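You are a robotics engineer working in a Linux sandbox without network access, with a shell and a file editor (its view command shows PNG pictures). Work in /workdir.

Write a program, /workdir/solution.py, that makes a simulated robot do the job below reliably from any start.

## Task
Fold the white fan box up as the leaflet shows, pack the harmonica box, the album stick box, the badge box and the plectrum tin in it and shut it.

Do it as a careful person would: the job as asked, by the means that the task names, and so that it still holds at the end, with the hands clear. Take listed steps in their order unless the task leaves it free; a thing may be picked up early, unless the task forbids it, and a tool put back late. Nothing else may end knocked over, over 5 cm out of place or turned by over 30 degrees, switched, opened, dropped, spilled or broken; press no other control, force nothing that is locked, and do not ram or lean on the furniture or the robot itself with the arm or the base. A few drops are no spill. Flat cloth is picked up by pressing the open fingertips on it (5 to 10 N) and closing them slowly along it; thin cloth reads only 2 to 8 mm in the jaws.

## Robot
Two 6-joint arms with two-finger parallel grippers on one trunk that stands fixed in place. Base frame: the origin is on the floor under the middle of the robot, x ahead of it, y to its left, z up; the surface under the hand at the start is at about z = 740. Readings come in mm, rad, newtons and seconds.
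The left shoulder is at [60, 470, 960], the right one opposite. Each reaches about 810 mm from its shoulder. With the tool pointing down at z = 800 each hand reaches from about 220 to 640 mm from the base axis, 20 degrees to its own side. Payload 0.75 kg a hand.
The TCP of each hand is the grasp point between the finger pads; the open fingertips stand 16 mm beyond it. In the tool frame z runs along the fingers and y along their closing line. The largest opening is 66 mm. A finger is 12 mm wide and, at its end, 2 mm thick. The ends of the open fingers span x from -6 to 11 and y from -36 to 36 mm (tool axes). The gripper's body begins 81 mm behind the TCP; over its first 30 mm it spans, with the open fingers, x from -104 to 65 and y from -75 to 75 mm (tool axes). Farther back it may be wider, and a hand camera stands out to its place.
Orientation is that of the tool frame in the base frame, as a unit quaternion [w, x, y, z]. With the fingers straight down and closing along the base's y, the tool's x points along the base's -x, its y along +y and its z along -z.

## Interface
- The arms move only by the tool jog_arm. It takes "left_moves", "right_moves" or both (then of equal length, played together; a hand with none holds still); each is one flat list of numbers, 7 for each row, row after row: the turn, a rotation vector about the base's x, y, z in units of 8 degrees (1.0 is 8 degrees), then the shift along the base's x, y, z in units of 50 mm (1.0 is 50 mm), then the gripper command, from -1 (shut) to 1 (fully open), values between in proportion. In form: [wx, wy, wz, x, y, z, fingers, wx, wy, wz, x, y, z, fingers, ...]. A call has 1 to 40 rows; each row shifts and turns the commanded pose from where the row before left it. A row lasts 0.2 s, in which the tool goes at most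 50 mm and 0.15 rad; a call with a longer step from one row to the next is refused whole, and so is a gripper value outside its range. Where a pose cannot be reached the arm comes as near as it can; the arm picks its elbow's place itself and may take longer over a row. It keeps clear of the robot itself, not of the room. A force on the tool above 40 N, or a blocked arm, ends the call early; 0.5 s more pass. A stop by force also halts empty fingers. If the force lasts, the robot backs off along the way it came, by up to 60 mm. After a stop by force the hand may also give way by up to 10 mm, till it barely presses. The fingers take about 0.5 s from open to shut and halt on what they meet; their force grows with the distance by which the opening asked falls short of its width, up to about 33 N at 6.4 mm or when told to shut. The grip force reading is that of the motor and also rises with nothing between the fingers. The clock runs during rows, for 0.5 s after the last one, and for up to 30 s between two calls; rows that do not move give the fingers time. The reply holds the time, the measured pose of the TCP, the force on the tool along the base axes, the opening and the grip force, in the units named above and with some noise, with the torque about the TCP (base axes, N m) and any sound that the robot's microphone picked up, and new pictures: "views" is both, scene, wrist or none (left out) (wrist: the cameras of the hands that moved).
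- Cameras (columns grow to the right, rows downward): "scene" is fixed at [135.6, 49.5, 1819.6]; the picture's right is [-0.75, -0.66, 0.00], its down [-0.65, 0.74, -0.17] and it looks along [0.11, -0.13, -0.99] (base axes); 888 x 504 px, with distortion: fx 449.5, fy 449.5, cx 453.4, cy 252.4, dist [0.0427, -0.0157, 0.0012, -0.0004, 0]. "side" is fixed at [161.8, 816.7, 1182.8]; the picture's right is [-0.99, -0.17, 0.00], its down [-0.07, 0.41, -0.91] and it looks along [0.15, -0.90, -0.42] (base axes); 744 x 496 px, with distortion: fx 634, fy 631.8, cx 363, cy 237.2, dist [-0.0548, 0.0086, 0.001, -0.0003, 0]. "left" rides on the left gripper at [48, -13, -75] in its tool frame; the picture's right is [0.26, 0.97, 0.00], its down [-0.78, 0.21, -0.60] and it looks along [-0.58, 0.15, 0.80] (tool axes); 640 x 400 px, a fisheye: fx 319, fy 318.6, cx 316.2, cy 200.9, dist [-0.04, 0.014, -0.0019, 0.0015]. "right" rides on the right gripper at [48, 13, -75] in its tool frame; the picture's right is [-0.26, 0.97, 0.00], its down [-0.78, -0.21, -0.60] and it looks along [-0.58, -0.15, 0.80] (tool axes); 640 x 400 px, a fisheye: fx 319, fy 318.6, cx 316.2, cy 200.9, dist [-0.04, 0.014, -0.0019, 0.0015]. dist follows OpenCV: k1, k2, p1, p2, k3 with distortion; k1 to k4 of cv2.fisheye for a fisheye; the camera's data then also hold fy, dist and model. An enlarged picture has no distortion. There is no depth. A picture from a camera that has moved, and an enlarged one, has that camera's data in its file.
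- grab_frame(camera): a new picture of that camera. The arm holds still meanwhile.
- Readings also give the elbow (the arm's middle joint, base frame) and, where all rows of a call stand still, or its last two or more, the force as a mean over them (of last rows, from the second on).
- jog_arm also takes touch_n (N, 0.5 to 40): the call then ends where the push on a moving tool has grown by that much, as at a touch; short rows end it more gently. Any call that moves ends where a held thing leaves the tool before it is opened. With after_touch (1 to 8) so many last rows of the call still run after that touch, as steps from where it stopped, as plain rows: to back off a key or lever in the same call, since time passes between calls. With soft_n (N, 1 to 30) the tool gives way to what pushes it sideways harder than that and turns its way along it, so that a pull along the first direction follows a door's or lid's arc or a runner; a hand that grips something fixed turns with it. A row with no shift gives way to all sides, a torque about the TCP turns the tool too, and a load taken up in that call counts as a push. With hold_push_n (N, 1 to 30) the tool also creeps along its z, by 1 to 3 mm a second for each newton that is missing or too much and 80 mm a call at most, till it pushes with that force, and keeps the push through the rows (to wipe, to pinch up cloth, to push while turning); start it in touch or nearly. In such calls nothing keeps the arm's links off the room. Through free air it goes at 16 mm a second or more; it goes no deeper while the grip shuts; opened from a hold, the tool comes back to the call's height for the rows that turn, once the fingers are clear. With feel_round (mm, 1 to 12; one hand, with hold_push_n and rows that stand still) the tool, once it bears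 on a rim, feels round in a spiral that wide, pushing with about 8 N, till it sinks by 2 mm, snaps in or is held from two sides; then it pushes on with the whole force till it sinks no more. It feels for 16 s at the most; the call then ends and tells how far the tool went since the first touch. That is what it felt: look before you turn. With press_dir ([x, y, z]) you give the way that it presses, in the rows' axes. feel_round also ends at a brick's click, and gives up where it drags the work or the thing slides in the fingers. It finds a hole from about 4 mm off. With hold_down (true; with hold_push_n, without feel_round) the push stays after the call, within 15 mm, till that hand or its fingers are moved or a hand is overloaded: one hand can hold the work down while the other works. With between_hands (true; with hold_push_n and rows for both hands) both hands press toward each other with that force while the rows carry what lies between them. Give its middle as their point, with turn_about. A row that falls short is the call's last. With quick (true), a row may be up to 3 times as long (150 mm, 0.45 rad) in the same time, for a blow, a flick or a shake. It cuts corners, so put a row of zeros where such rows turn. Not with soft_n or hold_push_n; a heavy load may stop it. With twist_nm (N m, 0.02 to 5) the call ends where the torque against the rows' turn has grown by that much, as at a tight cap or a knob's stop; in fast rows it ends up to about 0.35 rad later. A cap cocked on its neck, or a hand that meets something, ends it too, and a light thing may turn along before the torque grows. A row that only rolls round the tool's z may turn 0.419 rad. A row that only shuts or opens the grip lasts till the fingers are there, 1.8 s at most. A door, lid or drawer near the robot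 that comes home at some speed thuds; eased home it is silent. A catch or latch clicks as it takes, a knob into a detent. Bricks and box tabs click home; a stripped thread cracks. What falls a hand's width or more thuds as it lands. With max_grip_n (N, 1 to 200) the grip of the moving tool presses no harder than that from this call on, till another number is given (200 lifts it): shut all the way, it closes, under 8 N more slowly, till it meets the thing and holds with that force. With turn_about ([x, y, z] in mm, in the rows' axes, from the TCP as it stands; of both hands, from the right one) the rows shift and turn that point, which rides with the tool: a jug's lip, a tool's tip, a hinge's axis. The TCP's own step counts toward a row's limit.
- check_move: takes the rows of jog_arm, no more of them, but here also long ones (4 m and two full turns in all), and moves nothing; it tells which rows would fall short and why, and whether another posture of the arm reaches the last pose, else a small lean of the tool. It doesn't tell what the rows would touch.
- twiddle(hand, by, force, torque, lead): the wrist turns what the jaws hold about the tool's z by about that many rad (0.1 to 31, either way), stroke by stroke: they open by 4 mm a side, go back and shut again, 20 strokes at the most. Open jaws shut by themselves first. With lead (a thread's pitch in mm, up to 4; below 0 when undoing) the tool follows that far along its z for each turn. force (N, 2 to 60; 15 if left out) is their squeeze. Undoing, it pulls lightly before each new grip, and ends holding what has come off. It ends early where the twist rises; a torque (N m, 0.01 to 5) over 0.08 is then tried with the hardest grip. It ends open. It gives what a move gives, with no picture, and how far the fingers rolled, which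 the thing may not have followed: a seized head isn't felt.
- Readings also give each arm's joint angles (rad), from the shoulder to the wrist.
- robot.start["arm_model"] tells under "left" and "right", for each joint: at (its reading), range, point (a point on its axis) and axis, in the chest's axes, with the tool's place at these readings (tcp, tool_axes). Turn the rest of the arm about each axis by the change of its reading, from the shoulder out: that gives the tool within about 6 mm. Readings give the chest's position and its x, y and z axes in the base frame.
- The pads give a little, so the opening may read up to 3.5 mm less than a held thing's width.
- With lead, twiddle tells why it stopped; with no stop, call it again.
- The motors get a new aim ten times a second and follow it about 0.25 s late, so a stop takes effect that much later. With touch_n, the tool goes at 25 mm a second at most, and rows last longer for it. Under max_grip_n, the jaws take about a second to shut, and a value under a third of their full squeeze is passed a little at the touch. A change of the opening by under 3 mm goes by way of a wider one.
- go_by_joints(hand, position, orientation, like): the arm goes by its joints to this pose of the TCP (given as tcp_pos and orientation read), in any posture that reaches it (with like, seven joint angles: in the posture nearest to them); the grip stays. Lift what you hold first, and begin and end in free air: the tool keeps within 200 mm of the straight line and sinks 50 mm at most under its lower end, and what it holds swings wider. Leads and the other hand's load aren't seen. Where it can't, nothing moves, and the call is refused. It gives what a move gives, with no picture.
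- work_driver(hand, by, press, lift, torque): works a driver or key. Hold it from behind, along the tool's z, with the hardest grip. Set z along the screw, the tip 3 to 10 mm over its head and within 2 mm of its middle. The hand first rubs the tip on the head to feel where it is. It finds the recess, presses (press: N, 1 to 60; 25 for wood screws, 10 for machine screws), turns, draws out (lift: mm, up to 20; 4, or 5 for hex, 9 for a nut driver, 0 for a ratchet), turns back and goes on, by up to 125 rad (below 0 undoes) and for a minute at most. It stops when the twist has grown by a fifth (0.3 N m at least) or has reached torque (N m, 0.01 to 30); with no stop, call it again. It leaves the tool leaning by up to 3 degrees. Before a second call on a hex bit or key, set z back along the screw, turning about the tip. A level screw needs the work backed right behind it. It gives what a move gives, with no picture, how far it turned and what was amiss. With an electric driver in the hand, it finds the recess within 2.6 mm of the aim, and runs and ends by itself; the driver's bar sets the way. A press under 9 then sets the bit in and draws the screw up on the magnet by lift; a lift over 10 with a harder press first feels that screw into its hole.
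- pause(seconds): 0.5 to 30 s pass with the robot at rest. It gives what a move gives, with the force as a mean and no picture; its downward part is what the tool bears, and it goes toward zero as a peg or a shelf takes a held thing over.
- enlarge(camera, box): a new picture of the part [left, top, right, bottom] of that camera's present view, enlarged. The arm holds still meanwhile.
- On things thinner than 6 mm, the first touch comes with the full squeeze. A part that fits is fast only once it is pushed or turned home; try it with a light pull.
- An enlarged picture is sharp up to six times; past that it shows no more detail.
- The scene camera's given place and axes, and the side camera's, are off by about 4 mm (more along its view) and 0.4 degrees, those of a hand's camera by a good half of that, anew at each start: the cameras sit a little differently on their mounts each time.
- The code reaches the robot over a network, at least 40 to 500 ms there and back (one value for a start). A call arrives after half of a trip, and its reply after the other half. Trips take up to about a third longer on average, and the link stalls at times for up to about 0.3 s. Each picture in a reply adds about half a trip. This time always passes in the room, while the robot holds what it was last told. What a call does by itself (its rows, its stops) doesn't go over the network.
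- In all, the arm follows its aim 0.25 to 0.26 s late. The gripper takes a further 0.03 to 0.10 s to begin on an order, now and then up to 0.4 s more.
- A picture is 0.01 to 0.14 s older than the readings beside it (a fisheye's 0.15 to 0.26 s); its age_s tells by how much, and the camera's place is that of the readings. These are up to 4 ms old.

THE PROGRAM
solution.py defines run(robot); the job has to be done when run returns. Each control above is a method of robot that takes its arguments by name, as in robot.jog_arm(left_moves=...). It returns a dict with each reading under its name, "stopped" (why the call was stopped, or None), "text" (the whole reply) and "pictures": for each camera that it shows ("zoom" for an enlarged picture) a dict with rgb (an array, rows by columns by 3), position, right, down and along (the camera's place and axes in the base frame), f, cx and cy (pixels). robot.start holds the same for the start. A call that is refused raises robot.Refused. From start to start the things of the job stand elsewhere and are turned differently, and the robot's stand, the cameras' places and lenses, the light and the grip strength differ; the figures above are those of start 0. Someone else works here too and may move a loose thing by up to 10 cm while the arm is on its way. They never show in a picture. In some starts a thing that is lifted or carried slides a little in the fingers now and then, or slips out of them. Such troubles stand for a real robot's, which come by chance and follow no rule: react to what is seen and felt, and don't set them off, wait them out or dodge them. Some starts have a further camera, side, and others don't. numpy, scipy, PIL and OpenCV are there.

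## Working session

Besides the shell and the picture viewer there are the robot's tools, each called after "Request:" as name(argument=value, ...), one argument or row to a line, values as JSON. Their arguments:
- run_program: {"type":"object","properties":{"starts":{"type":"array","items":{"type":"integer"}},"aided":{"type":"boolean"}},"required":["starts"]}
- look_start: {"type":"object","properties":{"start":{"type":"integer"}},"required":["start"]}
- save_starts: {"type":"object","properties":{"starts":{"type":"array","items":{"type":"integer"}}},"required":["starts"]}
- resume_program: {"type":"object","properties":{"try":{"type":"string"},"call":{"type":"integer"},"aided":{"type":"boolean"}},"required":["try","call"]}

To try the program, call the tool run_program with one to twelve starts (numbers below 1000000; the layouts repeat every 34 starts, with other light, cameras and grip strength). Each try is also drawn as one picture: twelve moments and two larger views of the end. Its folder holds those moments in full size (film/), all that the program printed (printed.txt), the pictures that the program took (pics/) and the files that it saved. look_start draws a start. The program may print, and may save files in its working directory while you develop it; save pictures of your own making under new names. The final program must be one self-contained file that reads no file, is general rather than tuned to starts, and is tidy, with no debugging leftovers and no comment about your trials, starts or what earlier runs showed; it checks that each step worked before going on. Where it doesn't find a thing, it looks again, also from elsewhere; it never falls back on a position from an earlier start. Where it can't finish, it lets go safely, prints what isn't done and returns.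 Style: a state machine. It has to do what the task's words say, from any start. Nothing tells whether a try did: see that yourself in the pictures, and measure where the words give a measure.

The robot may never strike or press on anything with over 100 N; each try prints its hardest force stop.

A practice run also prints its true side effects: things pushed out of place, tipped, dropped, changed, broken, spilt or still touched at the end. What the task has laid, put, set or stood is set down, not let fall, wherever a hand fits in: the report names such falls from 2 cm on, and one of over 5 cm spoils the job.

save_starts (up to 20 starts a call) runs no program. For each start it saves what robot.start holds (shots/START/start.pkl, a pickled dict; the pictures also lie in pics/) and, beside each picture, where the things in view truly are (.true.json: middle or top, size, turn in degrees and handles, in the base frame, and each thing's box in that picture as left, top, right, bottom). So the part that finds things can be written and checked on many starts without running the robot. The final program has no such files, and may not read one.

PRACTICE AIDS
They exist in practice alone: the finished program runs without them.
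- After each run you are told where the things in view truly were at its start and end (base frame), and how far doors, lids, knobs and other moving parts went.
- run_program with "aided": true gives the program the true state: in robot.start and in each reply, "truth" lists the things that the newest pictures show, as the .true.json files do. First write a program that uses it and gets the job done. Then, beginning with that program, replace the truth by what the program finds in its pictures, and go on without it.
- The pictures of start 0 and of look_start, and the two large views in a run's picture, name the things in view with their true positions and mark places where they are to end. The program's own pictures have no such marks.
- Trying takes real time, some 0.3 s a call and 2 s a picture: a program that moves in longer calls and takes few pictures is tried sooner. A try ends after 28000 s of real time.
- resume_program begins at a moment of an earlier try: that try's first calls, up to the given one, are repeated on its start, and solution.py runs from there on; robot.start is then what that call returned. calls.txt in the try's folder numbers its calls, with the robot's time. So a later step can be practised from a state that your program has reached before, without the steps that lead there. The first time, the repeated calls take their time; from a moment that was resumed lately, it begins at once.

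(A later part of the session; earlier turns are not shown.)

```bash
cd /workdir; cat src/d.py
```

```text
# ---------------------------------------------------------------- picking and placing

@dataclass
class Berth:
    """Which hand lays a thing where in the box, how that hand is tilted, and the room that the thing may take."""
    hand: str
    spot: tuple
    azimuth: float
    tilt: float
    zone: tuple     # least X, least Y, most X, most Y


BERTHS = {HARMONICA: Berth("left", (4, 45), 0, 25, (-81, 22, 81, 70)),
          ALBUM: Berth("right", (-4, -13), 90, 0, (-27, -54, 20, 30)),
          BADGES: Berth("right", (-52, -9), 0, 0, (-81, -54, -18, 30)),
          TIN: Berth("left", (46, -12), -48, 35, (10, -54, 81, 30))}
INSIDE = (-90, -66, 90, 72)
CARRY_HEIGHT = {"left": 135, "right": 85}


def gripper_balls(opening):
    """The gripper as balls (x, y, z from the fingertips, radius)."""
    fingers = [(x * (4 + back / 9), s * (opening / 2 + 1 + back / 4), -back, 1.5 + back / 4)
               for back in (2, 9, 18, 30, 48, 72) for x in (-1, 1) for s in (-1, 1)]
    return np.array(fingers + [(48, 0, -85, 22), (0, 55, -112, 25), (0, -55, -112, 25), (0, 0, -112, 30), (-80, 0, -145, 35)])


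class Packer(Folder):
    """Finds the four things, picks them up and sets them down."""

    def __init__(self, robot):
        super().__init__(robot)
        self.lying = {}             # thing: its pose when last seen
        self.board = None           # the middle of the board's far edge
        self.carrying = None        # (hand, thing, the fingertips' pose in the thing's frame)

    def spot(self, thing, around):
        """A thing's pose from an enlarged view from above, or None. One that has fallen may lie on its side."""
        view, fits = self.rig.scene_view(with_margin(around, 95)), []
        for lying in [thing] if thing.round else [thing, thing.toppled()]:
            rough = search_thing(view, lying, vec(*around[:2], BOARD_TOP), (90, 90))
            if rough is not None:
                pose, count, share = fit_thing([view], lying, rough, (10, 10, 1, 2, 2, 10))
                if count >= 15 and share > 0.4:
                    fits.append((share + 0.2 * (lying.size[2] < lying.size[1]), lying.size, pose))
        if not fits:
            return None
        _, thing.size, self.lying[thing] = max(fits, key=lambda f: f[0])
        return self.lying[thing]

    def find(self, thing):
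        """Look for a thing where it last was, then all over the table, then again with both hands out of the way."""
        middle = self.board(vec(40 - BOARD_DEPTH / 2, 0, 0))
        self.retire(BERTHS[thing].hand)
        pose = self.spot(thing, self.lying[thing].p) if thing in self.lying else None
        for hands in ([], HANDS):
            if pose is None:
                self.retire(*hands)
                view = self.rig.scene_view()
                rough = search_thing(view, thing, middle, (240, 580)) or search_thing(view, thing.toppled(), middle, (240, 580))
                pose = rough and self.spot(thing, rough.p)
        if pose is None:
            raise Fault(f"the {thing.name} is not to be seen")
        return pose

    def sight(self, thing, views, near):
        """A thing's pose from close views, or None. It may lie aslant over the board's edge."""
        for rough in (search_thing(views[-1], thing, near.p - Z * thing.size[2] / 2, (130, 130)), near):
            if rough is not None:
                level = fit_thing(views, thing, rough, (10, 10, 6, 0.3, 0.3, 10))
                slanted = max((fit_thing(views, thing, rough.nudged(vec(0, 0, 0, *lean, 0)), (10, 10, 4, 10, 10, 10))
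                               for lean in ((0, 0), (20, 0), (-20, 0), (0, 15), (0, -15))), key=lambda f: f[1])
                aslant = slanted[0].R[2, 2] < np.cos(np.radians(7)) and slanted[1] >= level[1] + 6 * (len(views) == 1)
                pose, count, share = fit_thing(views[-1:], thing, (slanted if aslant else level)[0],
                                               (3, 3, 1, 0.5, 0.5, 3), (4, 2, 2))
                if count >= 20 and share > 0.65:
                    return pose
        return None

    def obstacles(self, apart_from):
        """Points on the card and the other things that a hand has to keep off."""
        points = [frame(PANELS[name].points) for name, frame in self.box.frames().items()]
        points += [other.footprint(pose) + Z * z * other.size[2] for other, pose in self.lying.items()
                   if other is not apart_from for z in (0, 0.5)]
        leaflet = [(10 + 0.55 * (z + 9), y, z) for z in range(0, 260, 20) for y in range(-290, 200, 20)]
        points = np.vstack([*points, self.board(leaflet)])
        return points[points[:, 2] > BOARD_TOP + 6]

    def trouble(self, hand, pose, opening, obstacles):
        """How awkward, close to obstacles or close to the robot's stand a pose of the hand is."""
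        balls = gripper_balls(opening)
        near = obstacles[np.linalg.norm(obstacles - pose.p, axis=1) < 230]
        gap = (np.linalg.norm(pose(balls[:, :3])[:, None] - near, axis=2) - balls[:, 3:]).min(initial=50)
        stand = max(0, self.crowding(hand, pose) + 4) if pose.p[0] < 300 else 0
        return self.arms[hand].cost(pose) + max(0, 9 - gap) / 3 + max(0, 1 - gap) + stand

    def choose_grip(self, thing, pose):
        """The best way to take a thing: its pose, turned to suit, the fingertips' pose in that frame, the opening."""
        berth, (length, width, height) = BERTHS[thing], thing.size
        obstacles, options = self.obstacles(thing), []
        for spin in range(0, 360, 20 if thing.round else 90 if length == width else 180):
            turned = pose.nudged(vec(0, 0, 0, 0, 0, spin))
            for tilt in (berth.tilt, berth.tilt + 12, berth.tilt - 12):
                for shift in (0, -12, 12) if length > width else (0,):
                    grip = Pose(vec(shift + 7 * np.tan(np.radians(tilt)), 0, 6 + 5.5 * abs(cos_sin(tilt)[1]) - height / 2),
                                tool(0, tilt))
                    for spare in (22, 12):
                        opening = min(OPEN, width + spare)
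                        options.append((self.trouble(berth.hand, turned @ grip, opening, obstacles) + abs(shift) / 8
                                        + abs(tilt - berth.tilt) / 4 + (22 - spare) / 10, turned, grip, opening))
        return min(options, key=lambda option: option[0])[1:]

    def draw_out(self, thing, pose):
        """Slide a thing under the fingertips, away from the robot's stand, if the gripper has no room there."""
        hand = BERTHS[thing].hand
        turned, grip, _ = self.choose_grip(thing, pose)
        short = self.crowding(hand, turned @ grip)
        if short < 10:
            return pose
        top = pose.p + vec(-3, 0, thing.size[2] / 2 + 1)
        R = min((tool(0, -tilt) for tilt in (5, 15, 25)), key=lambda R: self.trouble(hand, Pose(top, R), 26, self.obstacles(thing)))
        self.rig.go(hand, *self.approach(hand, Aim(top + 14 * Z, R, 26), 135), settle=True)
        self.rig.go(hand, Aim(top, speed=5), Aim(force=-7 * Z), Aim(top + (short + 12) * X, speed=6), Aim(force=ZERO),
                    self.raised(hand, 50))
        return self.find(thing)

    def pick(self, thing):
        """Look at a thing from two sides with the hand's camera, take it and lift it."""
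        hand, width = BERTHS[thing].hand, thing.size[1]
        arm, pose = self.arms[hand], self.draw_out(thing, self.find(thing))
        for attempt in range(3):
            pose, grip, opening = self.choose_grip(thing, pose)
            over = pose @ grip
            aside = 55 * over.R[:, 1] * np.sign(over.R[:, 1] @ (arm.chain.points[1] - over.p))
            back, middle = over.R[:, 2] / over.R[2, 2], over.p + 18 * over.R[:, 0] * [1, 1, 0]
            self.rig.go(hand, *self.approach(hand, Aim(middle + aside + 105 * back, over.R, OPEN), 135), rest=1, settle=True)
            views = [self.rig.hand_view(hand)]
            self.rig.go(hand, Aim(middle + 80 * back, speed=25), rest=1, settle=True)
            views.append(self.rig.hand_view(hand))
            seen = self.sight(thing, views, pose)
            if seen is None and attempt == 2:
                seen = pose     # glare can spoil the close views; the one from above has to do then
            if seen is not None and norm(seen.p - pose.p) < 30:
                break
            pose = seen or self.sight(thing, views[1:], pose) or self.find(thing)
        else:
            raise Fault(f"the {thing.name} does not stay where it was seen")
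        self.lying[thing] = seen
        pose, grip, opening = self.choose_grip(thing, seen)
        over = pose @ grip
        self.rig.go(hand, Aim(over.p + 65 * Z, over.R, opening, swing=True), Aim(over(-28 * Z), speed=20), rest=1, settle=True)
        self.rig.go(hand, Aim(over.p, speed=8))
        if norm(arm.error) > 7:
            raise Fault(f"the fingers do not get round the {thing.name}")
        self.rig.go(hand, *[Aim(opening=width + d) for d in (8, 3, -3, -9)], rest=2)
        if abs(arm.opening - width + 1.5) > 3.5:
            self.rig.go(hand, Aim(opening=opening), rest=1)
            raise Fault(f"the {thing.name} is not squarely between the fingers")
        self.carrying = hand, thing, pose.inverse() @ arm.pose
        del self.lying[thing]
        self.rig.go(hand, Aim(over(-15 * Z), speed=10), loaded=True)

    def check_load(self):
        """See how the carried thing lies in the fingers now."""
        hand, thing, grip = self.carrying
        arm = self.arms[hand]
        if arm.opening < thing.size[1] - 6:
            raise Fault(f"the {thing.name} has slipped out")
        pose, count, share = fit_thing([self.rig.hand_view(hand)], thing, arm.pose @ grip.inverse(),
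                                       (8, 1, 5, 2, 15, 2), (14, 8, 4, 2, 1.5))
        if count >= 20 and share > 0.6:
            self.carrying = hand, thing, pose.inverse() @ arm.pose

    def hand_pose_for(self, place):
        """The pose that sets the carried thing level at place, or as nearly level as the arm allows."""
        hand, thing, grip = self.carrying
        usual = tool(0, BERTHS[thing].tilt)
        for share in (1, 0.6, 0.3, 0):
            R = rot(share * rotvec(grip.R @ usual.T)) @ usual
            slant = R @ grip.R.T
            rise = abs(slant[2]) @ thing.size / 2 - thing.size[2] / 2
            pose = place @ Pose(slant @ grip.p + rise * Z, R)
            if self.arms[hand].cost(pose) < 10:
                break
        return pose

    def carry(self, place):
        """Bring the thing to hang over a pose."""
        hand, pose = self.carrying[0], self.hand_pose_for(place)
        self.rig.go(hand, *self.approach(hand, Aim(pose.p + 58 * Z, pose.R, speed=20), CARRY_HEIGHT[hand]),
                    rest=1, settle=True, loaded=True)

    def put(self, place, sink=0.0):
        """Set the thing down from there; the surface may be lower than the pose has it by sink."""
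        hand, thing, _ = self.carrying
        self.check_load()
        pose = self.hand_pose_for(place)
        self.rig.go(hand, Aim(pose.p + 55 * Z, pose.R, speed=10), Aim(pose.p + 14 * Z, speed=14), settle=True, loaded=True)
        self.rig.go(hand, Aim(pose.p - (1.5 + sink) * Z, speed=5), rest=1)
        if self.arms[hand].pose.p[2] - pose.p[2] > 8:
            raise Fault(f"the {thing.name} does not come down where it should")
        self.let_go()
        self.lying[thing] = place

    def let_go(self):
        hand, thing, _ = self.carrying
        arm, width = self.arms[hand], thing.size[1]
        p = vec(*arm.aim.p[:2], arm.pose.p[2])
        self.carrying = None
        self.rig.go(hand, Aim(p, opening=width - 2), Aim(opening=width + 3), Aim(opening=width + 7), Aim(),
                    Aim(p + 25 * Z, speed=8), Aim(p + 75 * Z, speed=20), rest=1)

    def room_round_card(self, stands):
        """A function that gives points' distance from all that the card and the fingers sweep at these stands."""
        step, corner = 3.0, self.board(vec(-BOARD_DEPTH / 2, 0, 0))[:2] - (400, 700)
        free = np.ones((270, 470), np.uint8)
        shapes = [panel.outline for panel in PANELS.values()] + [mirrored([(165, 180), (165, 235)])]
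        tongues = [mirrored([(30, -215), (30, -170)]), mirrored([(35, 290), (35, 360)])]
        poses = [self.box.pose, *stands]
        sweeps = [(shape, a, b) for shape in shapes for a, b in zip(poses, poses[1:])]
        for shape, a, b in sweeps + [(shape, stands[-1], stands[-1]) for shape in tongues]:
            points = np.vstack([pose(np.insert(np.array(shape, float), 2, 0, 1))[:, :2] for pose in (a, b)])
            cv2.fillConvexPoly(free, cv2.convexHull(((points - corner)[:, ::-1] / step).round().astype(np.int32)), 0)
        distance = cv2.distanceTransform(free, cv2.DIST_L2, 5) * step
        return lambda points: float(sample(distance, (points[:, :2] - corner)[:, ::-1] / step).min())

    def choose_parking(self, thing, room):
        """A free, flat place for the carried thing, on the board if there is one, else on the table beside it."""
        hand, _, grip = self.carrying
        side = 1 if hand == "left" else -1
        others = [other.footprint(pose)[:, :2] for other, pose in self.lying.items()]
        options = []
        for x, y, azimuth in product(range(-305, -20, 10), range(170, 520, 10), range(0, 360, 45)):
            on_board = Pose(vec(x, side * y, thing.size[2] / 2), turn(Z, azimuth))
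            rim = thing.footprint(on_board)
            inside = min(400 - abs(rim[:, 1]).max(), -rim[:, 0].max(), BOARD_DEPTH + rim[:, 0].min())
            beside = min(abs(rim[:, 1]).min() - 405, -90 - rim[:, 0].max(), BOARD_DEPTH - 15 + rim[:, 0].min())
            if max(inside, beside) > 4:
                rim = self.board(rim)
                gap = min((np.linalg.norm(rim[:, None, :2] - other, axis=2).min() for other in others), default=99)
                if min(room(rim) - 8, gap - 18) > 0:
                    options.append((3 * (inside <= 4) + max(0, 35 - room(rim)) / 10 + max(0, 40 - gap) / 10
                                    + max(0, 12 - max(inside, beside)) / 8
                                    + norm(rim.mean(0) - self.arms[hand].pose.p) / 200, self.board @ on_board))
        obstacles = self.obstacles(thing)
        options = [(cost + self.trouble(hand, place @ grip, thing.size[1] + 16, obstacles), place)
                   for cost, place in sorted(options, key=lambda option: option[0])[:400]]
        cost, place = min(options, key=lambda option: option[0], default=(np.inf, None))
        if cost > 25:
            raise Fault(f"there is no room to lay the {thing.name} aside")
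        return place

    def park(self, room):
        place = self.choose_parking(self.carrying[1], room)
        self.carry(place)
        self.put(place, sink=2 if abs(self.board.inverse()(place.p)[1]) < 400 else 10)

    def share_within(self, thing, zone):
        """How much of a thing's rim lies in a zone of the box."""
        rim = self.box.pose.inverse()(thing.footprint(self.lying[thing]))[:, :2]
< truncated lines 263-266 >
...x if that has been moved meanwhile."""
        berth = BERTHS[thing]
        self.pick(thing)
        for _ in range(3):
            before = self.box.pose
            place = before @ Pose(vec(*berth.spot, CARD + thing.size[2] / 2), turn(Z, berth.azimuth))
            self.carry(place)
            self.look()
            if not self.is_off(before, 6, 3):
                return self.put(place)
            if self.is_off(before, 25, 8):
                break
        raise Fault("the box does not stay where it was seen")


# ---------------------------------------------------------------- the job

CALIBRATION_POSES = {
    "left": [((-10, 170, 140), tool(0, 0)), ((-20, 90, 100), turn(X, -30) @ tool(0, 5)), ((0, 60, 110), tool(-45, 25)),
             ((30, 70, 90), tool(-90, 30)), ((-80, 150, 100), tool(-115, 15)), ((20, 220, 110), tool(-90, -10)),
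             ((0, 190, 140), tool(-150, 5))],
    "right": [((-20, -90, 130), tool(0, 0)), ((-50, -130, 100), turn(X, 20) @ tool(-20, 10)), ((30, -130, 110), tool(60, 0)),
              ((60, -60, 90), tool(90, 22)), ((-80, -70, 100), tool(115, 15)), ((-20, -130, 110), tool(90, -15)),
              ((0, -60, 140), tool(150, 5))]}
SIDES = (1, -1)
TRAY = {"front": 90, "top": 90, "inner": 90, **{(name, s): 90 for name in ("side", "front ear") for s in SIDES}}
SPRUNG = {"front": 52, "top": 45, "inner": 25, **{("side", s): 67 for s in SIDES}, **{("front ear", s): 78 for s in SIDES}}
SHUT = {"back": 87, "lid": 90, "flap": 90}
AJAR = {"back": 48, "lid": 40, "flap": 53}
FOLDS = ("sides", "front_ears", "back_ears", "front", "roll", "lock", "tuck", "wings", "back")
TRIES = {"roll": 7, "pack": 10, "clear": 8, "shut": 5}


def undone(state):
    return {"shut": "the box is packed but not shut", "pack": "the box is folded but not fully packed, and not shut"}.get(
        state, f"the box is not fully folded (stopped at '{state}'), not packed and not shut")


class Job(Packer):
    """The state machine. Each state does one step, checks it and names the next."""

    def __init__(self, robot):
        super().__init__(robot)
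        self.stands = {}            # where the box frame is to lie for each step
        self.next_fold = "sides"    # where to go on once the things are out of the way
        self.faults = Counter()

    def run(self, state="survey"):
        visits = Counter()
        while state:
            visits[state] += 1
            try:
                state = getattr(self, state)()
                go_on = visits[state] < 20
            except Fault as fault:
                print(f"{state}: {fault}")
                self.faults[state] += 1
                go_on = self.recover() and self.faults[state] < TRIES.get(state, 4)
                if go_on and state in FOLDS:
                    self.next_fold, state = "roll" if state == "lock" else state, "clear"
            if not go_on:
                self.recover()
                print(f"Not done: {undone(state)}.")
                return
        print("The box is folded, packed and shut.")

    def recover(self):
        """Set down what is carried, let go of the card and bring both hands to rest."""
        for _ in range(3):
            try:
                if self.carrying:
                    self.put_back()
                for hand, arm in self.arms.items():
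                    if hand not in self.resting:
                        self.rig.go(hand, Aim(arm.pose.p, arm.pose.R, force=ZERO),
                                    Aim(opening=min(OPEN, max(arm.aim.opening, arm.opening + 14))), Aim(),
                                    Aim(arm.pose(-25 * Z), speed=10))
                    self.resting.discard(hand)
                    self.retire(hand, height=170)
                return True
            except Fault as fault:
                print(f"while letting go: {fault}")
        return False

    def put_back(self):
        hand, thing, _ = self.carrying
        arm = self.arms[hand]
        self.rig.go(hand, Aim(), rest=2)
        if arm.opening < thing.size[1] - 6:
            self.carrying = None
        else:
            self.park(self.room_for_work())

    def keep_hold(self, hold, stand, loosely=False):
        """Have this hand, and it alone, on the card, and the card at a stand."""
        goal = self.stands[stand]
        self.retire(OTHER[hold.hand])
        if self.holder != hold.hand:
            self.retire(hold.hand)
            self.look()
            if not self.can_hold(hold, self.box.pose):
                self.hold(FLOOR_BY_RIGHT if hold.hand == "left" else LID_BY_LEFT)
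                self.bring(goal)
                self.retire(*HANDS)
                self.look()
            self.hold(hold)
        if not loosely or self.is_off(goal, 12, 4):
            self.bring(goal, vec(0, 205, 0) if hold is LID_BY_RIGHT else ZERO)

    def take_tray(self, z=20):
        """Have the front wall in the right hand, and the tray at its stand."""
        self.grip_front(z)
        self.look()
        if self.is_off(self.stands["tray"], 25, 7):
            self.bring(self.stands["tray"])

    def place_tray(self):
        """Have the tray at its stand, and both hands away from it."""
        if self.is_off(self.stands["tray"], 28, 8):
            self.take_tray(z=32)
            self.free_front()
            self.retire("right")
            self.look()

    def fix(self, angles):
        """These creases are where they will stay."""
        self.box = self.box.folded(angles)
        self.locked |= set(angles)

    def confirm(self, angles, short=0, **more):
        """Look whether these panels are folded; those that are not count as flat again."""
        self.look({**angles, **more})
        flat = [name for name, angle in angles.items() if not self.is_folded(name, angle, short)]
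        if flat:
            self.box = self.box.folded(dict.fromkeys([*flat, *more], 0))
            raise Fault(f"still flat: {flat}")

    def still_flat(self, name, order=SIDES):
        return [s for s in order if not self.box.angles.get((name, s))]

    def survey(self):
        for hand in HANDS:
            self.rig.anchor(hand, REST[hand])
            self.resting.add(hand)
        self.rig.scene_fix = Pose(ZERO, np.eye(3))
        blank = search_box(self.rig.scene_view(), Box(Pose(SITE + 30 * X, np.eye(3))), 260, range(-30, 31, 3))
        self.box, _ = calibrate(self.rig, blank, self.rig.scene_view(with_margin(blank.corners(), 45)), [])
        self.look()
        return "calibrate"

    def calibrate(self):
        """The arms' readings are some degrees off; the flat blank, seen from many sides, tells by how much."""
        views = []
        for hand in HANDS:
            self.resting.discard(hand)
            for p, R in CALIBRATION_POSES[hand]:
                self.rig.go(hand, Aim(SITE + p, R, OPEN, swing=True, speed=40), rest=2)
                views.append(self.rig.hand_view(hand))
            self.retire(hand, height=160)
        before = self.box.pose.p
        self.look()
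        if norm(self.box.pose.p - before) > 2:
            raise Fault("the blank was moved meanwhile")
        box, share = calibrate(self.rig, self.box, self.view, views)
        if share < 0.55:
            raise Fault("the views of the blank do not agree")
        self.box = box
        for hand in HANDS:
            self.rig.anchor(hand, REST[hand])
        self.board = box.pose @ Pose(vec(board_far_edge(self.rig.scene_view(), box), 59, 0), np.eye(3))
        return "plan"

    def plan(self):
        """Choose where the card is to lie for each fold: a fingertip needs board beside the edge that it lifts."""
        far, (x, y, _) = self.board.p[0], self.box.pose.p
        x, y = np.clip(x, SITE[0] - 10, SITE[0]), np.clip(y, SITE[1] - 8, SITE[1] + 10)

        def stand(x):
            # the far wing has to stay short of the leaflet behind the board
            return Pose(vec(x, y, BOARD_TOP), turn(Z, np.clip((x + 120 - far) / 3.6, 0, 7)))

        def near_stand(hand, edge, R, stand):
            aim = self.at(vec(*edge, 0) - 10 * X, poker(X, R), OPEN, X)
            aim = self.box.pose.inverse() @ Pose(aim.p, aim.R)
            least = x + 5 + self.crowding(hand, stand(x) @ aim)
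            return stand(max(least, x - 10, far - BOARD_DEPTH + 15 - edge[0]))

        self.stands = {
            ("side", 1): stand(min(x, far - 163)),
            ("side", -1): near_stand("right", (-139.4, -42), tool(90, 17), stand),
            "ears": stand(min(x, max(far - 120, x - 12))),
            ("wing", 1): stand(min(x, far - 152)),
            ("wing", -1): near_stand("left", (-127, 205), tool(-90, 17), lambda x: Pose(vec(x, y, BOARD_TOP), np.eye(3))),
            "tray": Pose(vec(x - 5, y + 5, BOARD_TOP), np.eye(3))}
        for name, hold in ((("side", -1), FLOOR_BY_LEFT), (("wing", -1), LID_BY_RIGHT)):
            for _ in range(10):
                if not self.can_hold(hold, self.stands[name].nudged(vec(0, 0, -5, 0, 0, 0))):
                    self.stands[name].p[1] += 6 if hold.hand == "left" else -6
        return "clear"

    def in_turn(self, name):
        """The two sides, the one whose stand is nearer first."""
        return sorted(SIDES, key=lambda s: norm(self.stands[name, s].p - self.box.pose.p))

    def room_for_work(self):
        stands = [self.stands[name, s] for name in ("side", "wing") for s in self.in_turn("side")]
        return self.room_round_card(stands + [self.stands["tray"]])

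    def clear(self):
        """Lay aside the things that are in the way of the card or of the fingers that fold it."""
        if self.next_fold == "roll":
            self.tray_stands()
        else:
            self.look()
        room = self.room_for_work()
        for thing in THINGS:
            self.find(thing)
        for thing in THINGS:
            if room(thing.footprint(self.lying[thing])) < 5:
                self.pick(thing)
                self.park(room)
                if room(thing.footprint(self.find(thing))) < 3:
                    raise Fault(f"the {thing.name} is still in the way")
        return self.next_fold

    def sides(self):
        for s in self.still_flat("side", self.in_turn("side")):
            self.keep_hold(FLOOR_BY_LEFT, ("side", s))
            self.fold_side(s)
            self.retire("right")
            self.confirm({("side", s): 64}, short=25)
        return "front_ears"

    def front_ears(self):
        return self.ears("front ear", "right", -1, "back_ears")

    def back_ears(self):
        return self.ears("back ear", "left", 1, "front")

    def ears(self, name, hand, end, then):
        self.keep_hold(FLOOR_BY_LEFT if hand == "right" else FLOOR_BY_RIGHT, "ears")
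        for s in self.still_flat(name):
            self.fold_ear(hand, s, end)
        self.retire(hand)
        self.confirm({(name, s): 62 for s in SIDES})
        return then

    def front(self):
        self.keep_hold(FLOOR_BY_LEFT_NARROW, "ears")
        self.fold_front()
        self.retire("right")
        self.confirm({"front": 35}, top=38)
        return "roll"

    def tray_stands(self):
        self.retire(*HANDS)
        self.look(TRAY, SPRUNG)
        if self.box.angles["front"] < 70:
            self.rig.clicks = 0
            return False
        self.box = self.box.folded(TRAY)
        return True

    def roll(self):
        if self.rig.clicks >= 2 and self.tray_stands():
            return "lock"
        self.keep_hold(FLOOR_BY_LEFT_NARROW, "ears", loosely=True)
        self.box = self.box.folded(SPRUNG)
        self.roll_front()
        if not self.tray_stands():
            raise Fault("the front wall has sprung open again")
        return "lock"

    def lock(self):
        """Both tabs click as they take. If they never do, a wall that stays doubled has to be enough."""
        self.press_front()
        if self.rig.clicks < 2:
            self.grip_front()
            self.seat_tabs()
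            self.free_front()
            self.press_front()
        if self.rig.clicks < 2 and self.faults["lock"] < 2:
            raise Fault("the tabs have not clicked into their slots")
        if not self.tray_stands():
            return "roll"
        self.fix(TRAY)
        return "tuck"

    def tuck(self):
        self.retire("left")
        self.look()
        self.take_tray()
        for s in SIDES:
            if ("back ear", s) not in self.locked:
                self.tuck_back_ear(s)
                self.fix({("back ear", s): 90})
        self.free_front()
        return "wings"

    def wings(self):
        for s in self.still_flat("wing", self.in_turn("wing")):
            self.keep_hold(LID_BY_RIGHT, ("wing", s))
            self.fold_wing(s)
            self.retire("left")
            self.confirm({("wing", s): 86}, short=55)
            self.fix({("wing", s): 88})
        self.keep_hold(LID_BY_RIGHT, "tray")
        return "back"

    def back(self):
        self.retire(*HANDS)
        self.look()
        self.take_tray()
        if not self.box.angles.get("back"):
            self.raise_by_wing()
            self.box = self.box.folded({"back": 12})
        self.fold_back_and_flap()
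        self.free_front()
        self.retire(*HANDS)
        self.look({"back": 15, "flap": 48})
        if self.box.angles["flap"] < 30:
            raise Fault("the flap is not folded")
        return "pack"

    def pack(self):
        """Stow one thing, first any that lies in the way of the others. When that keeps failing, inside is enough."""
        self.retire(*HANDS)
        self.look()
        self.place_tray()
        for thing in THINGS:
            self.find(thing)
        astray = [thing for thing in THINGS
                  if self.share_within(thing, BERTHS[thing].zone if self.faults["pack"] < 6 else INSIDE) < 1]
        if not astray:
            return "shut"
        thing = min(astray, key=lambda thing: self.share_within(thing, (-110, -90, 110, 310)) == 0)
        self.stow(thing)
        self.find(thing)
        if self.share_within(thing, BERTHS[thing].zone) < 1:
            raise Fault(f"the {thing.name} does not lie where it should")
        return "pack"

    def lid_is_down(self):
        self.retire(*HANDS)
        self.look(SHUT, AJAR, {"back": 15, "lid": 1})
        inside = self.view.project(self.box.pose([(x, y, 20) for x in range(-80, 81, 4) for y in range(-55, 60, 4)]))
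        showing = sum(sample(self.view.maps(thing.colour)[0], inside).mean() for thing in (HARMONICA, ALBUM, BADGES))
        return showing < 0.05 and self.box.angles["back"] > 72 and self.box.angles["lid"] > 68

    def shut(self):
        if not self.lid_is_down():
            self.place_tray()
            self.shut_lid()
            if not self.lid_is_down():
                raise Fault("the lid has sprung open again")
        if self.press_lid() > 58 or not self.lid_is_down():
            raise Fault("the lid does not go down flush")
        return None


def run(robot):
    Job(robot).run()
```

```bash
cd /workdir; cat tools/sub.py; cat tools/build.py; sed -n 258,270p src/d.py; cat src/dev.py
```

```text
def sub(f,a,b):
    f='/workdir/src/'+f+'.py'; s=open(f).read(); assert s.count(a)==1,(a,s.count(a)); open(f,'w').write(s.replace(a,b))
"""build.py final | build.py dev [key=value ...] [resume=run_start/call]"""
import sys,glob,zlib,base64,re
src=''.join(open(f'/workdir/src/{f}.py').read() for f in 'abcd')
if sys.argv[1]=='dev':
    o=dict(SPLIT='{}',TRACE='()',SHOTS='{}',DRAW='True',UNTIL='None',MAXF='99',RESUME='None')
    for a in sys.argv[2:]:
        k,v=a.split('=',1)
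        if k=='resume':
            R={}
            for w in v.split(','):
                run,n=w.split('/'); f=glob.glob(f'/workdir/runs/{run}/state_{int(n):04d}_*.pkl')[0]
                t=int(re.search(rf'=== \w+ \[{n}\] (\d+)s',open(f'/workdir/runs/{run}/log.txt').read())[1]); R[t]=base64.b64encode(zlib.compress(open(f,'rb').read()))
            o['RESUME']=repr(R)
        else: o[k]=repr(v) if k=='UNTIL' else v
    states=sorted(set(re.findall(r'(?:return|-?1,) "([a-z_]+)"\)?\n',src[src.index('class Job'):]))|{'survey','sides','front_ears','back_ears','front'})
    src+='\n'+''.join(f'{k}={v}\n' for k,v in o.items())+f'STATES={states}\n'+open('/workdir/src/dev.py').read(); print(states)
open('/workdir/solution.py','w').write(src); compile(src,'s','exec')
        self.put(place, sink=2 if abs(self.board.inverse()(place.p)[1]) < 400 else 10)

    def share_within(self, thing, zone):
        """How much of a thing's rim lies in a zone of the box."""
        rim = self.box.pose.inverse()(thing.footprint(self.lying[thing]))[:, :2]
        return ((rim > zone[:2]) & (rim < zone[2:])).all(1).mean()

    def stow(self, thing):
        """Take a thing to its berth, following the box if that has been moved meanwhile."""
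        berth = BERTHS[thing]
        self.pick(thing)
        for _ in range(3):
            before = self.box.pose


# ======== development only
import pickle, sys, base64, time, os, copyreg
np.set_printoptions(precision=1, suppress=True, linewidth=200)
LOG = open('log.txt', 'w')
def log(*a): print(*a, file=LOG, flush=True)
def short(k): return ''.join(w[0] for w in k.replace('white fan box ', '').split())
def mine(k): return k if isinstance(k, str) else ''.join(w[0] for w in k[0].split()) + '+-'[k[1] < 0]
class Spy:
    def __init__(s, robot, n=0):
        s.r = robot; s.n = n; s.start = robot.start; s.Refused = robot.Refused; s.truth = {}; s.t = 0
    def __getattr__(s, name):
        def f(**kw):
            try: r = getattr(s.r, name)(**kw)
            except s.Refused as e: log('REFUSED', name, e); raise
            s.n += 1; s.t = r.get('time_s', s.t); s.grip = {h: r.get(h + '_grasp_force') for h in HANDS}
            if r.get('truth') and r.get('pictures'): s.truth = {t['name']: t for t in r['truth']}; s.all.update(s.truth)
            if r['stopped'] or 'out of reach' in r['text']: log('  STOP', r['stopped'], [l for l in r['text'].splitlines() if 'reach' in l])
            for l in r['text'].splitlines():
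                if 'heard' in l: log('  ', l)
            return r
        return f
    all = {}
    def state(s):
        b = s.truth.get('white fan box')
        return (f"{b['centre']} {b['yaw']} t{b.get('tilt')} " if b else '') + ' '.join(f"{short(k)}={t['now']:.0f}" for k, t in s.truth.items() if abs(t.get('now', 0)) >= 1)
def caller(skip=('go', 'move', 'dev_move', '<listcomp>')):
    f = sys._getframe(2)
    while f.f_code.co_name in skip: f = f.f_back
    return f.f_code.co_name, f.f_lineno
_move = Rig.move
def dev_move(self, rest=0, settle=False, loaded=False, **ways):
    name, line = caller()
    parts = [ways]
    if name in SPLIT and not settle:
        k = SPLIT[name]; parts = [{h: w[i:i + k] or [Aim()] for h, w in ways.items()} for i in range(0, max(map(len, ways.values())), k)]
    for i, part in enumerate(parts):
        try: _move(self, rest if i == len(parts) - 1 else 0, settle, loaded, **part)
        finally:
            for h in part:
                a = self.arms[h]; B = JOB.box.pose if JOB.box else Pose(ZERO, np.eye(3))
                log(f'[{self.robot.n}] {self.robot.t:.0f}s {name}:{line} {h[0]}', B.inverse()(a.pose.p), 'err', a.error @ B.R, 'F', a.force, 'w', a.opening, 'g', self.robot.grip.get(h))
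        if name in SPLIT or name in TRACE:
            self.robot.grab_frame(camera='scene'); log('      true', self.robot.state())
            if name in SHOTS: shot(self, SHOTS[name])
def shot(rig, spec):
    cam, p, r = spec; c = SIDE if cam == 'side' else rig.scene
    if c is None: return
    uv = View(c, camera_pose(c), None).project(JOB.box.pose(vec(*p)) + r * np.vstack([np.eye(3), -np.eye(3)])); box = np.clip([uv.min(0), uv.max(0)], 0, c['rgb'].shape[1::-1]).astype(int)
    if (box[1] - box[0]).min() > 16: rig.robot.enlarge(camera=cam, box=box.ravel().tolist())
Rig.move = dev_move
_fit_box = fit_box; FITS = []
def fit_box(*a, **k):
    r = _fit_box(*a, **k); FITS.append(f'{r[1]}/{r[2]:.2f}'); return r
_look = Bench.look
def look(self, *expected):
    FITS.clear(); t = time.process_time()
    try: _look(self, *expected)
    finally:
        b = self.box; log(f'[{self.rig.robot.n}] look', b.pose.p[:2], f'{np.degrees(rotvec(b.pose.R)[2]):.1f}', ' '.join(f'{mine(k)}={v:.0f}' for k, v in b.angles.items() if v and k not in self.locked), *FITS, f'cpu {time.process_time() - t:.1f}'); log('      true', self.rig.robot.state())
        if self.view is not None and DRAW:
            im = self.view.picture['rgb'].copy()
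            for u in self.view.project(b.edges(self.view.pose.p)[0][0]): cv2.circle(im, tuple(np.round(u * 16).astype(int).tolist()), 14, (255, 0, 0), -1, cv2.LINE_AA, 4)
            cv2.imwrite(f'look{self.rig.robot.n:04d}.jpg', im[:, :, ::-1])
Bench.look = look
_ws = white_share
def white_share(view, box, angles):
    r = _ws(view, box, angles); log('   white share', angles, round(float(r), 2)); return r
def said(cls, name):
    old = getattr(cls, name)
    def f(self, thing, *a, **k):
        r = old(self, thing, *a, **k); t = self.rig.robot.all.get(thing.name, {})
        log(f'   {name} {thing.name} {thing.size[2]}', *(('None',) if r is None else (r.p, f'yaw {np.degrees(np.arctan2(r.R[1, 0], r.R[0, 0])):.0f} tilt', np.degrees(r.R[:2, 2]))), '| true', t.get('centre'), t.get('yaw'), t.get('tilt')); return r
    setattr(cls, name, f)
said(Packer, 'find'); said(Packer, 'sight'); said(Packer, 'choose_parking')
_cl = Packer.check_load
def check_load(self):
    g = self.carrying[2]; _cl(self); d = self.carrying[2] @ g.inverse(); log('   load', d.p, np.degrees(rotvec(d.R)))
Packer.check_load = check_load
class Stop(Exception): pass
class P(pickle.Pickler):
    def persistent_id(s, o):
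        if isinstance(o, Spy): return 'robot'
        if isinstance(o, View): return 'none'
        if isinstance(o, Thing): return o.name
        if isinstance(o, np.ndarray) and o.size > 100000: return 'img %d %d' % o.shape[:2]
        if isinstance(o, type) and globals().get(o.__name__) is o and o.__name__ in ('Pose', 'Aim', 'Arm', 'Chain', 'Rig', 'Box', 'Job'): return 'cls ' + o.__name__
class U(pickle.Unpickler):
    def persistent_load(s, k):
        if k.startswith('img'): return np.zeros((*map(int, k.split()[1:]), 3), np.uint8)
        if k.startswith('cls'): return globals()[k[4:]]
        return {'robot': s.spy, 'none': None, **{t.name: t for t in THINGS}}[k]
def staged(name):
    old = getattr(Job, name)
    def f(self):
        n = self.rig.robot.n
        with open(f'state_{n:04d}_{name}.pkl', 'wb') as o: P(o).dump((name, n, self, SIDE))
        log(f'=== {name} [{n}] {self.rig.robot.t:.0f}s')
        if name == UNTIL: raise Stop
        try: return old(self)
        except Fault as e:
            log('FAULT', e); self.nf = getattr(self, 'nf', 0) + 1
            if self.nf > MAXF: print('fault', name, e); self.rig.robot.grab_frame(camera='scene'); log('      true', self.rig.robot.state()); raise Stop
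            raise
    setattr(Job, name, f)
for _n in STATES: staged(_n)
def run(robot):
    global JOB, SIDE
    import io, zlib
    spy = Spy(robot)
    if RESUME:
        u = U(io.BytesIO(zlib.decompress(base64.b64decode(RESUME[min(RESUME, key=lambda t: abs(t - robot.start['time_s']))])))); u.spy = spy; state, spy.n, JOB, SIDE = u.load(); JOB.nf = 0
        for k, v in Job.__new__(Job).__dict__.items(): JOB.__dict__.setdefault(k, v)
    else: JOB = Job(spy); state = 'survey'; SIDE = robot.start['pictures'].get('side')
    try: HOOK(JOB) if 'HOOK' in globals() else JOB.run(state)
    except Stop: pass
    log('END', spy.n, spy.t, spy.state())
```

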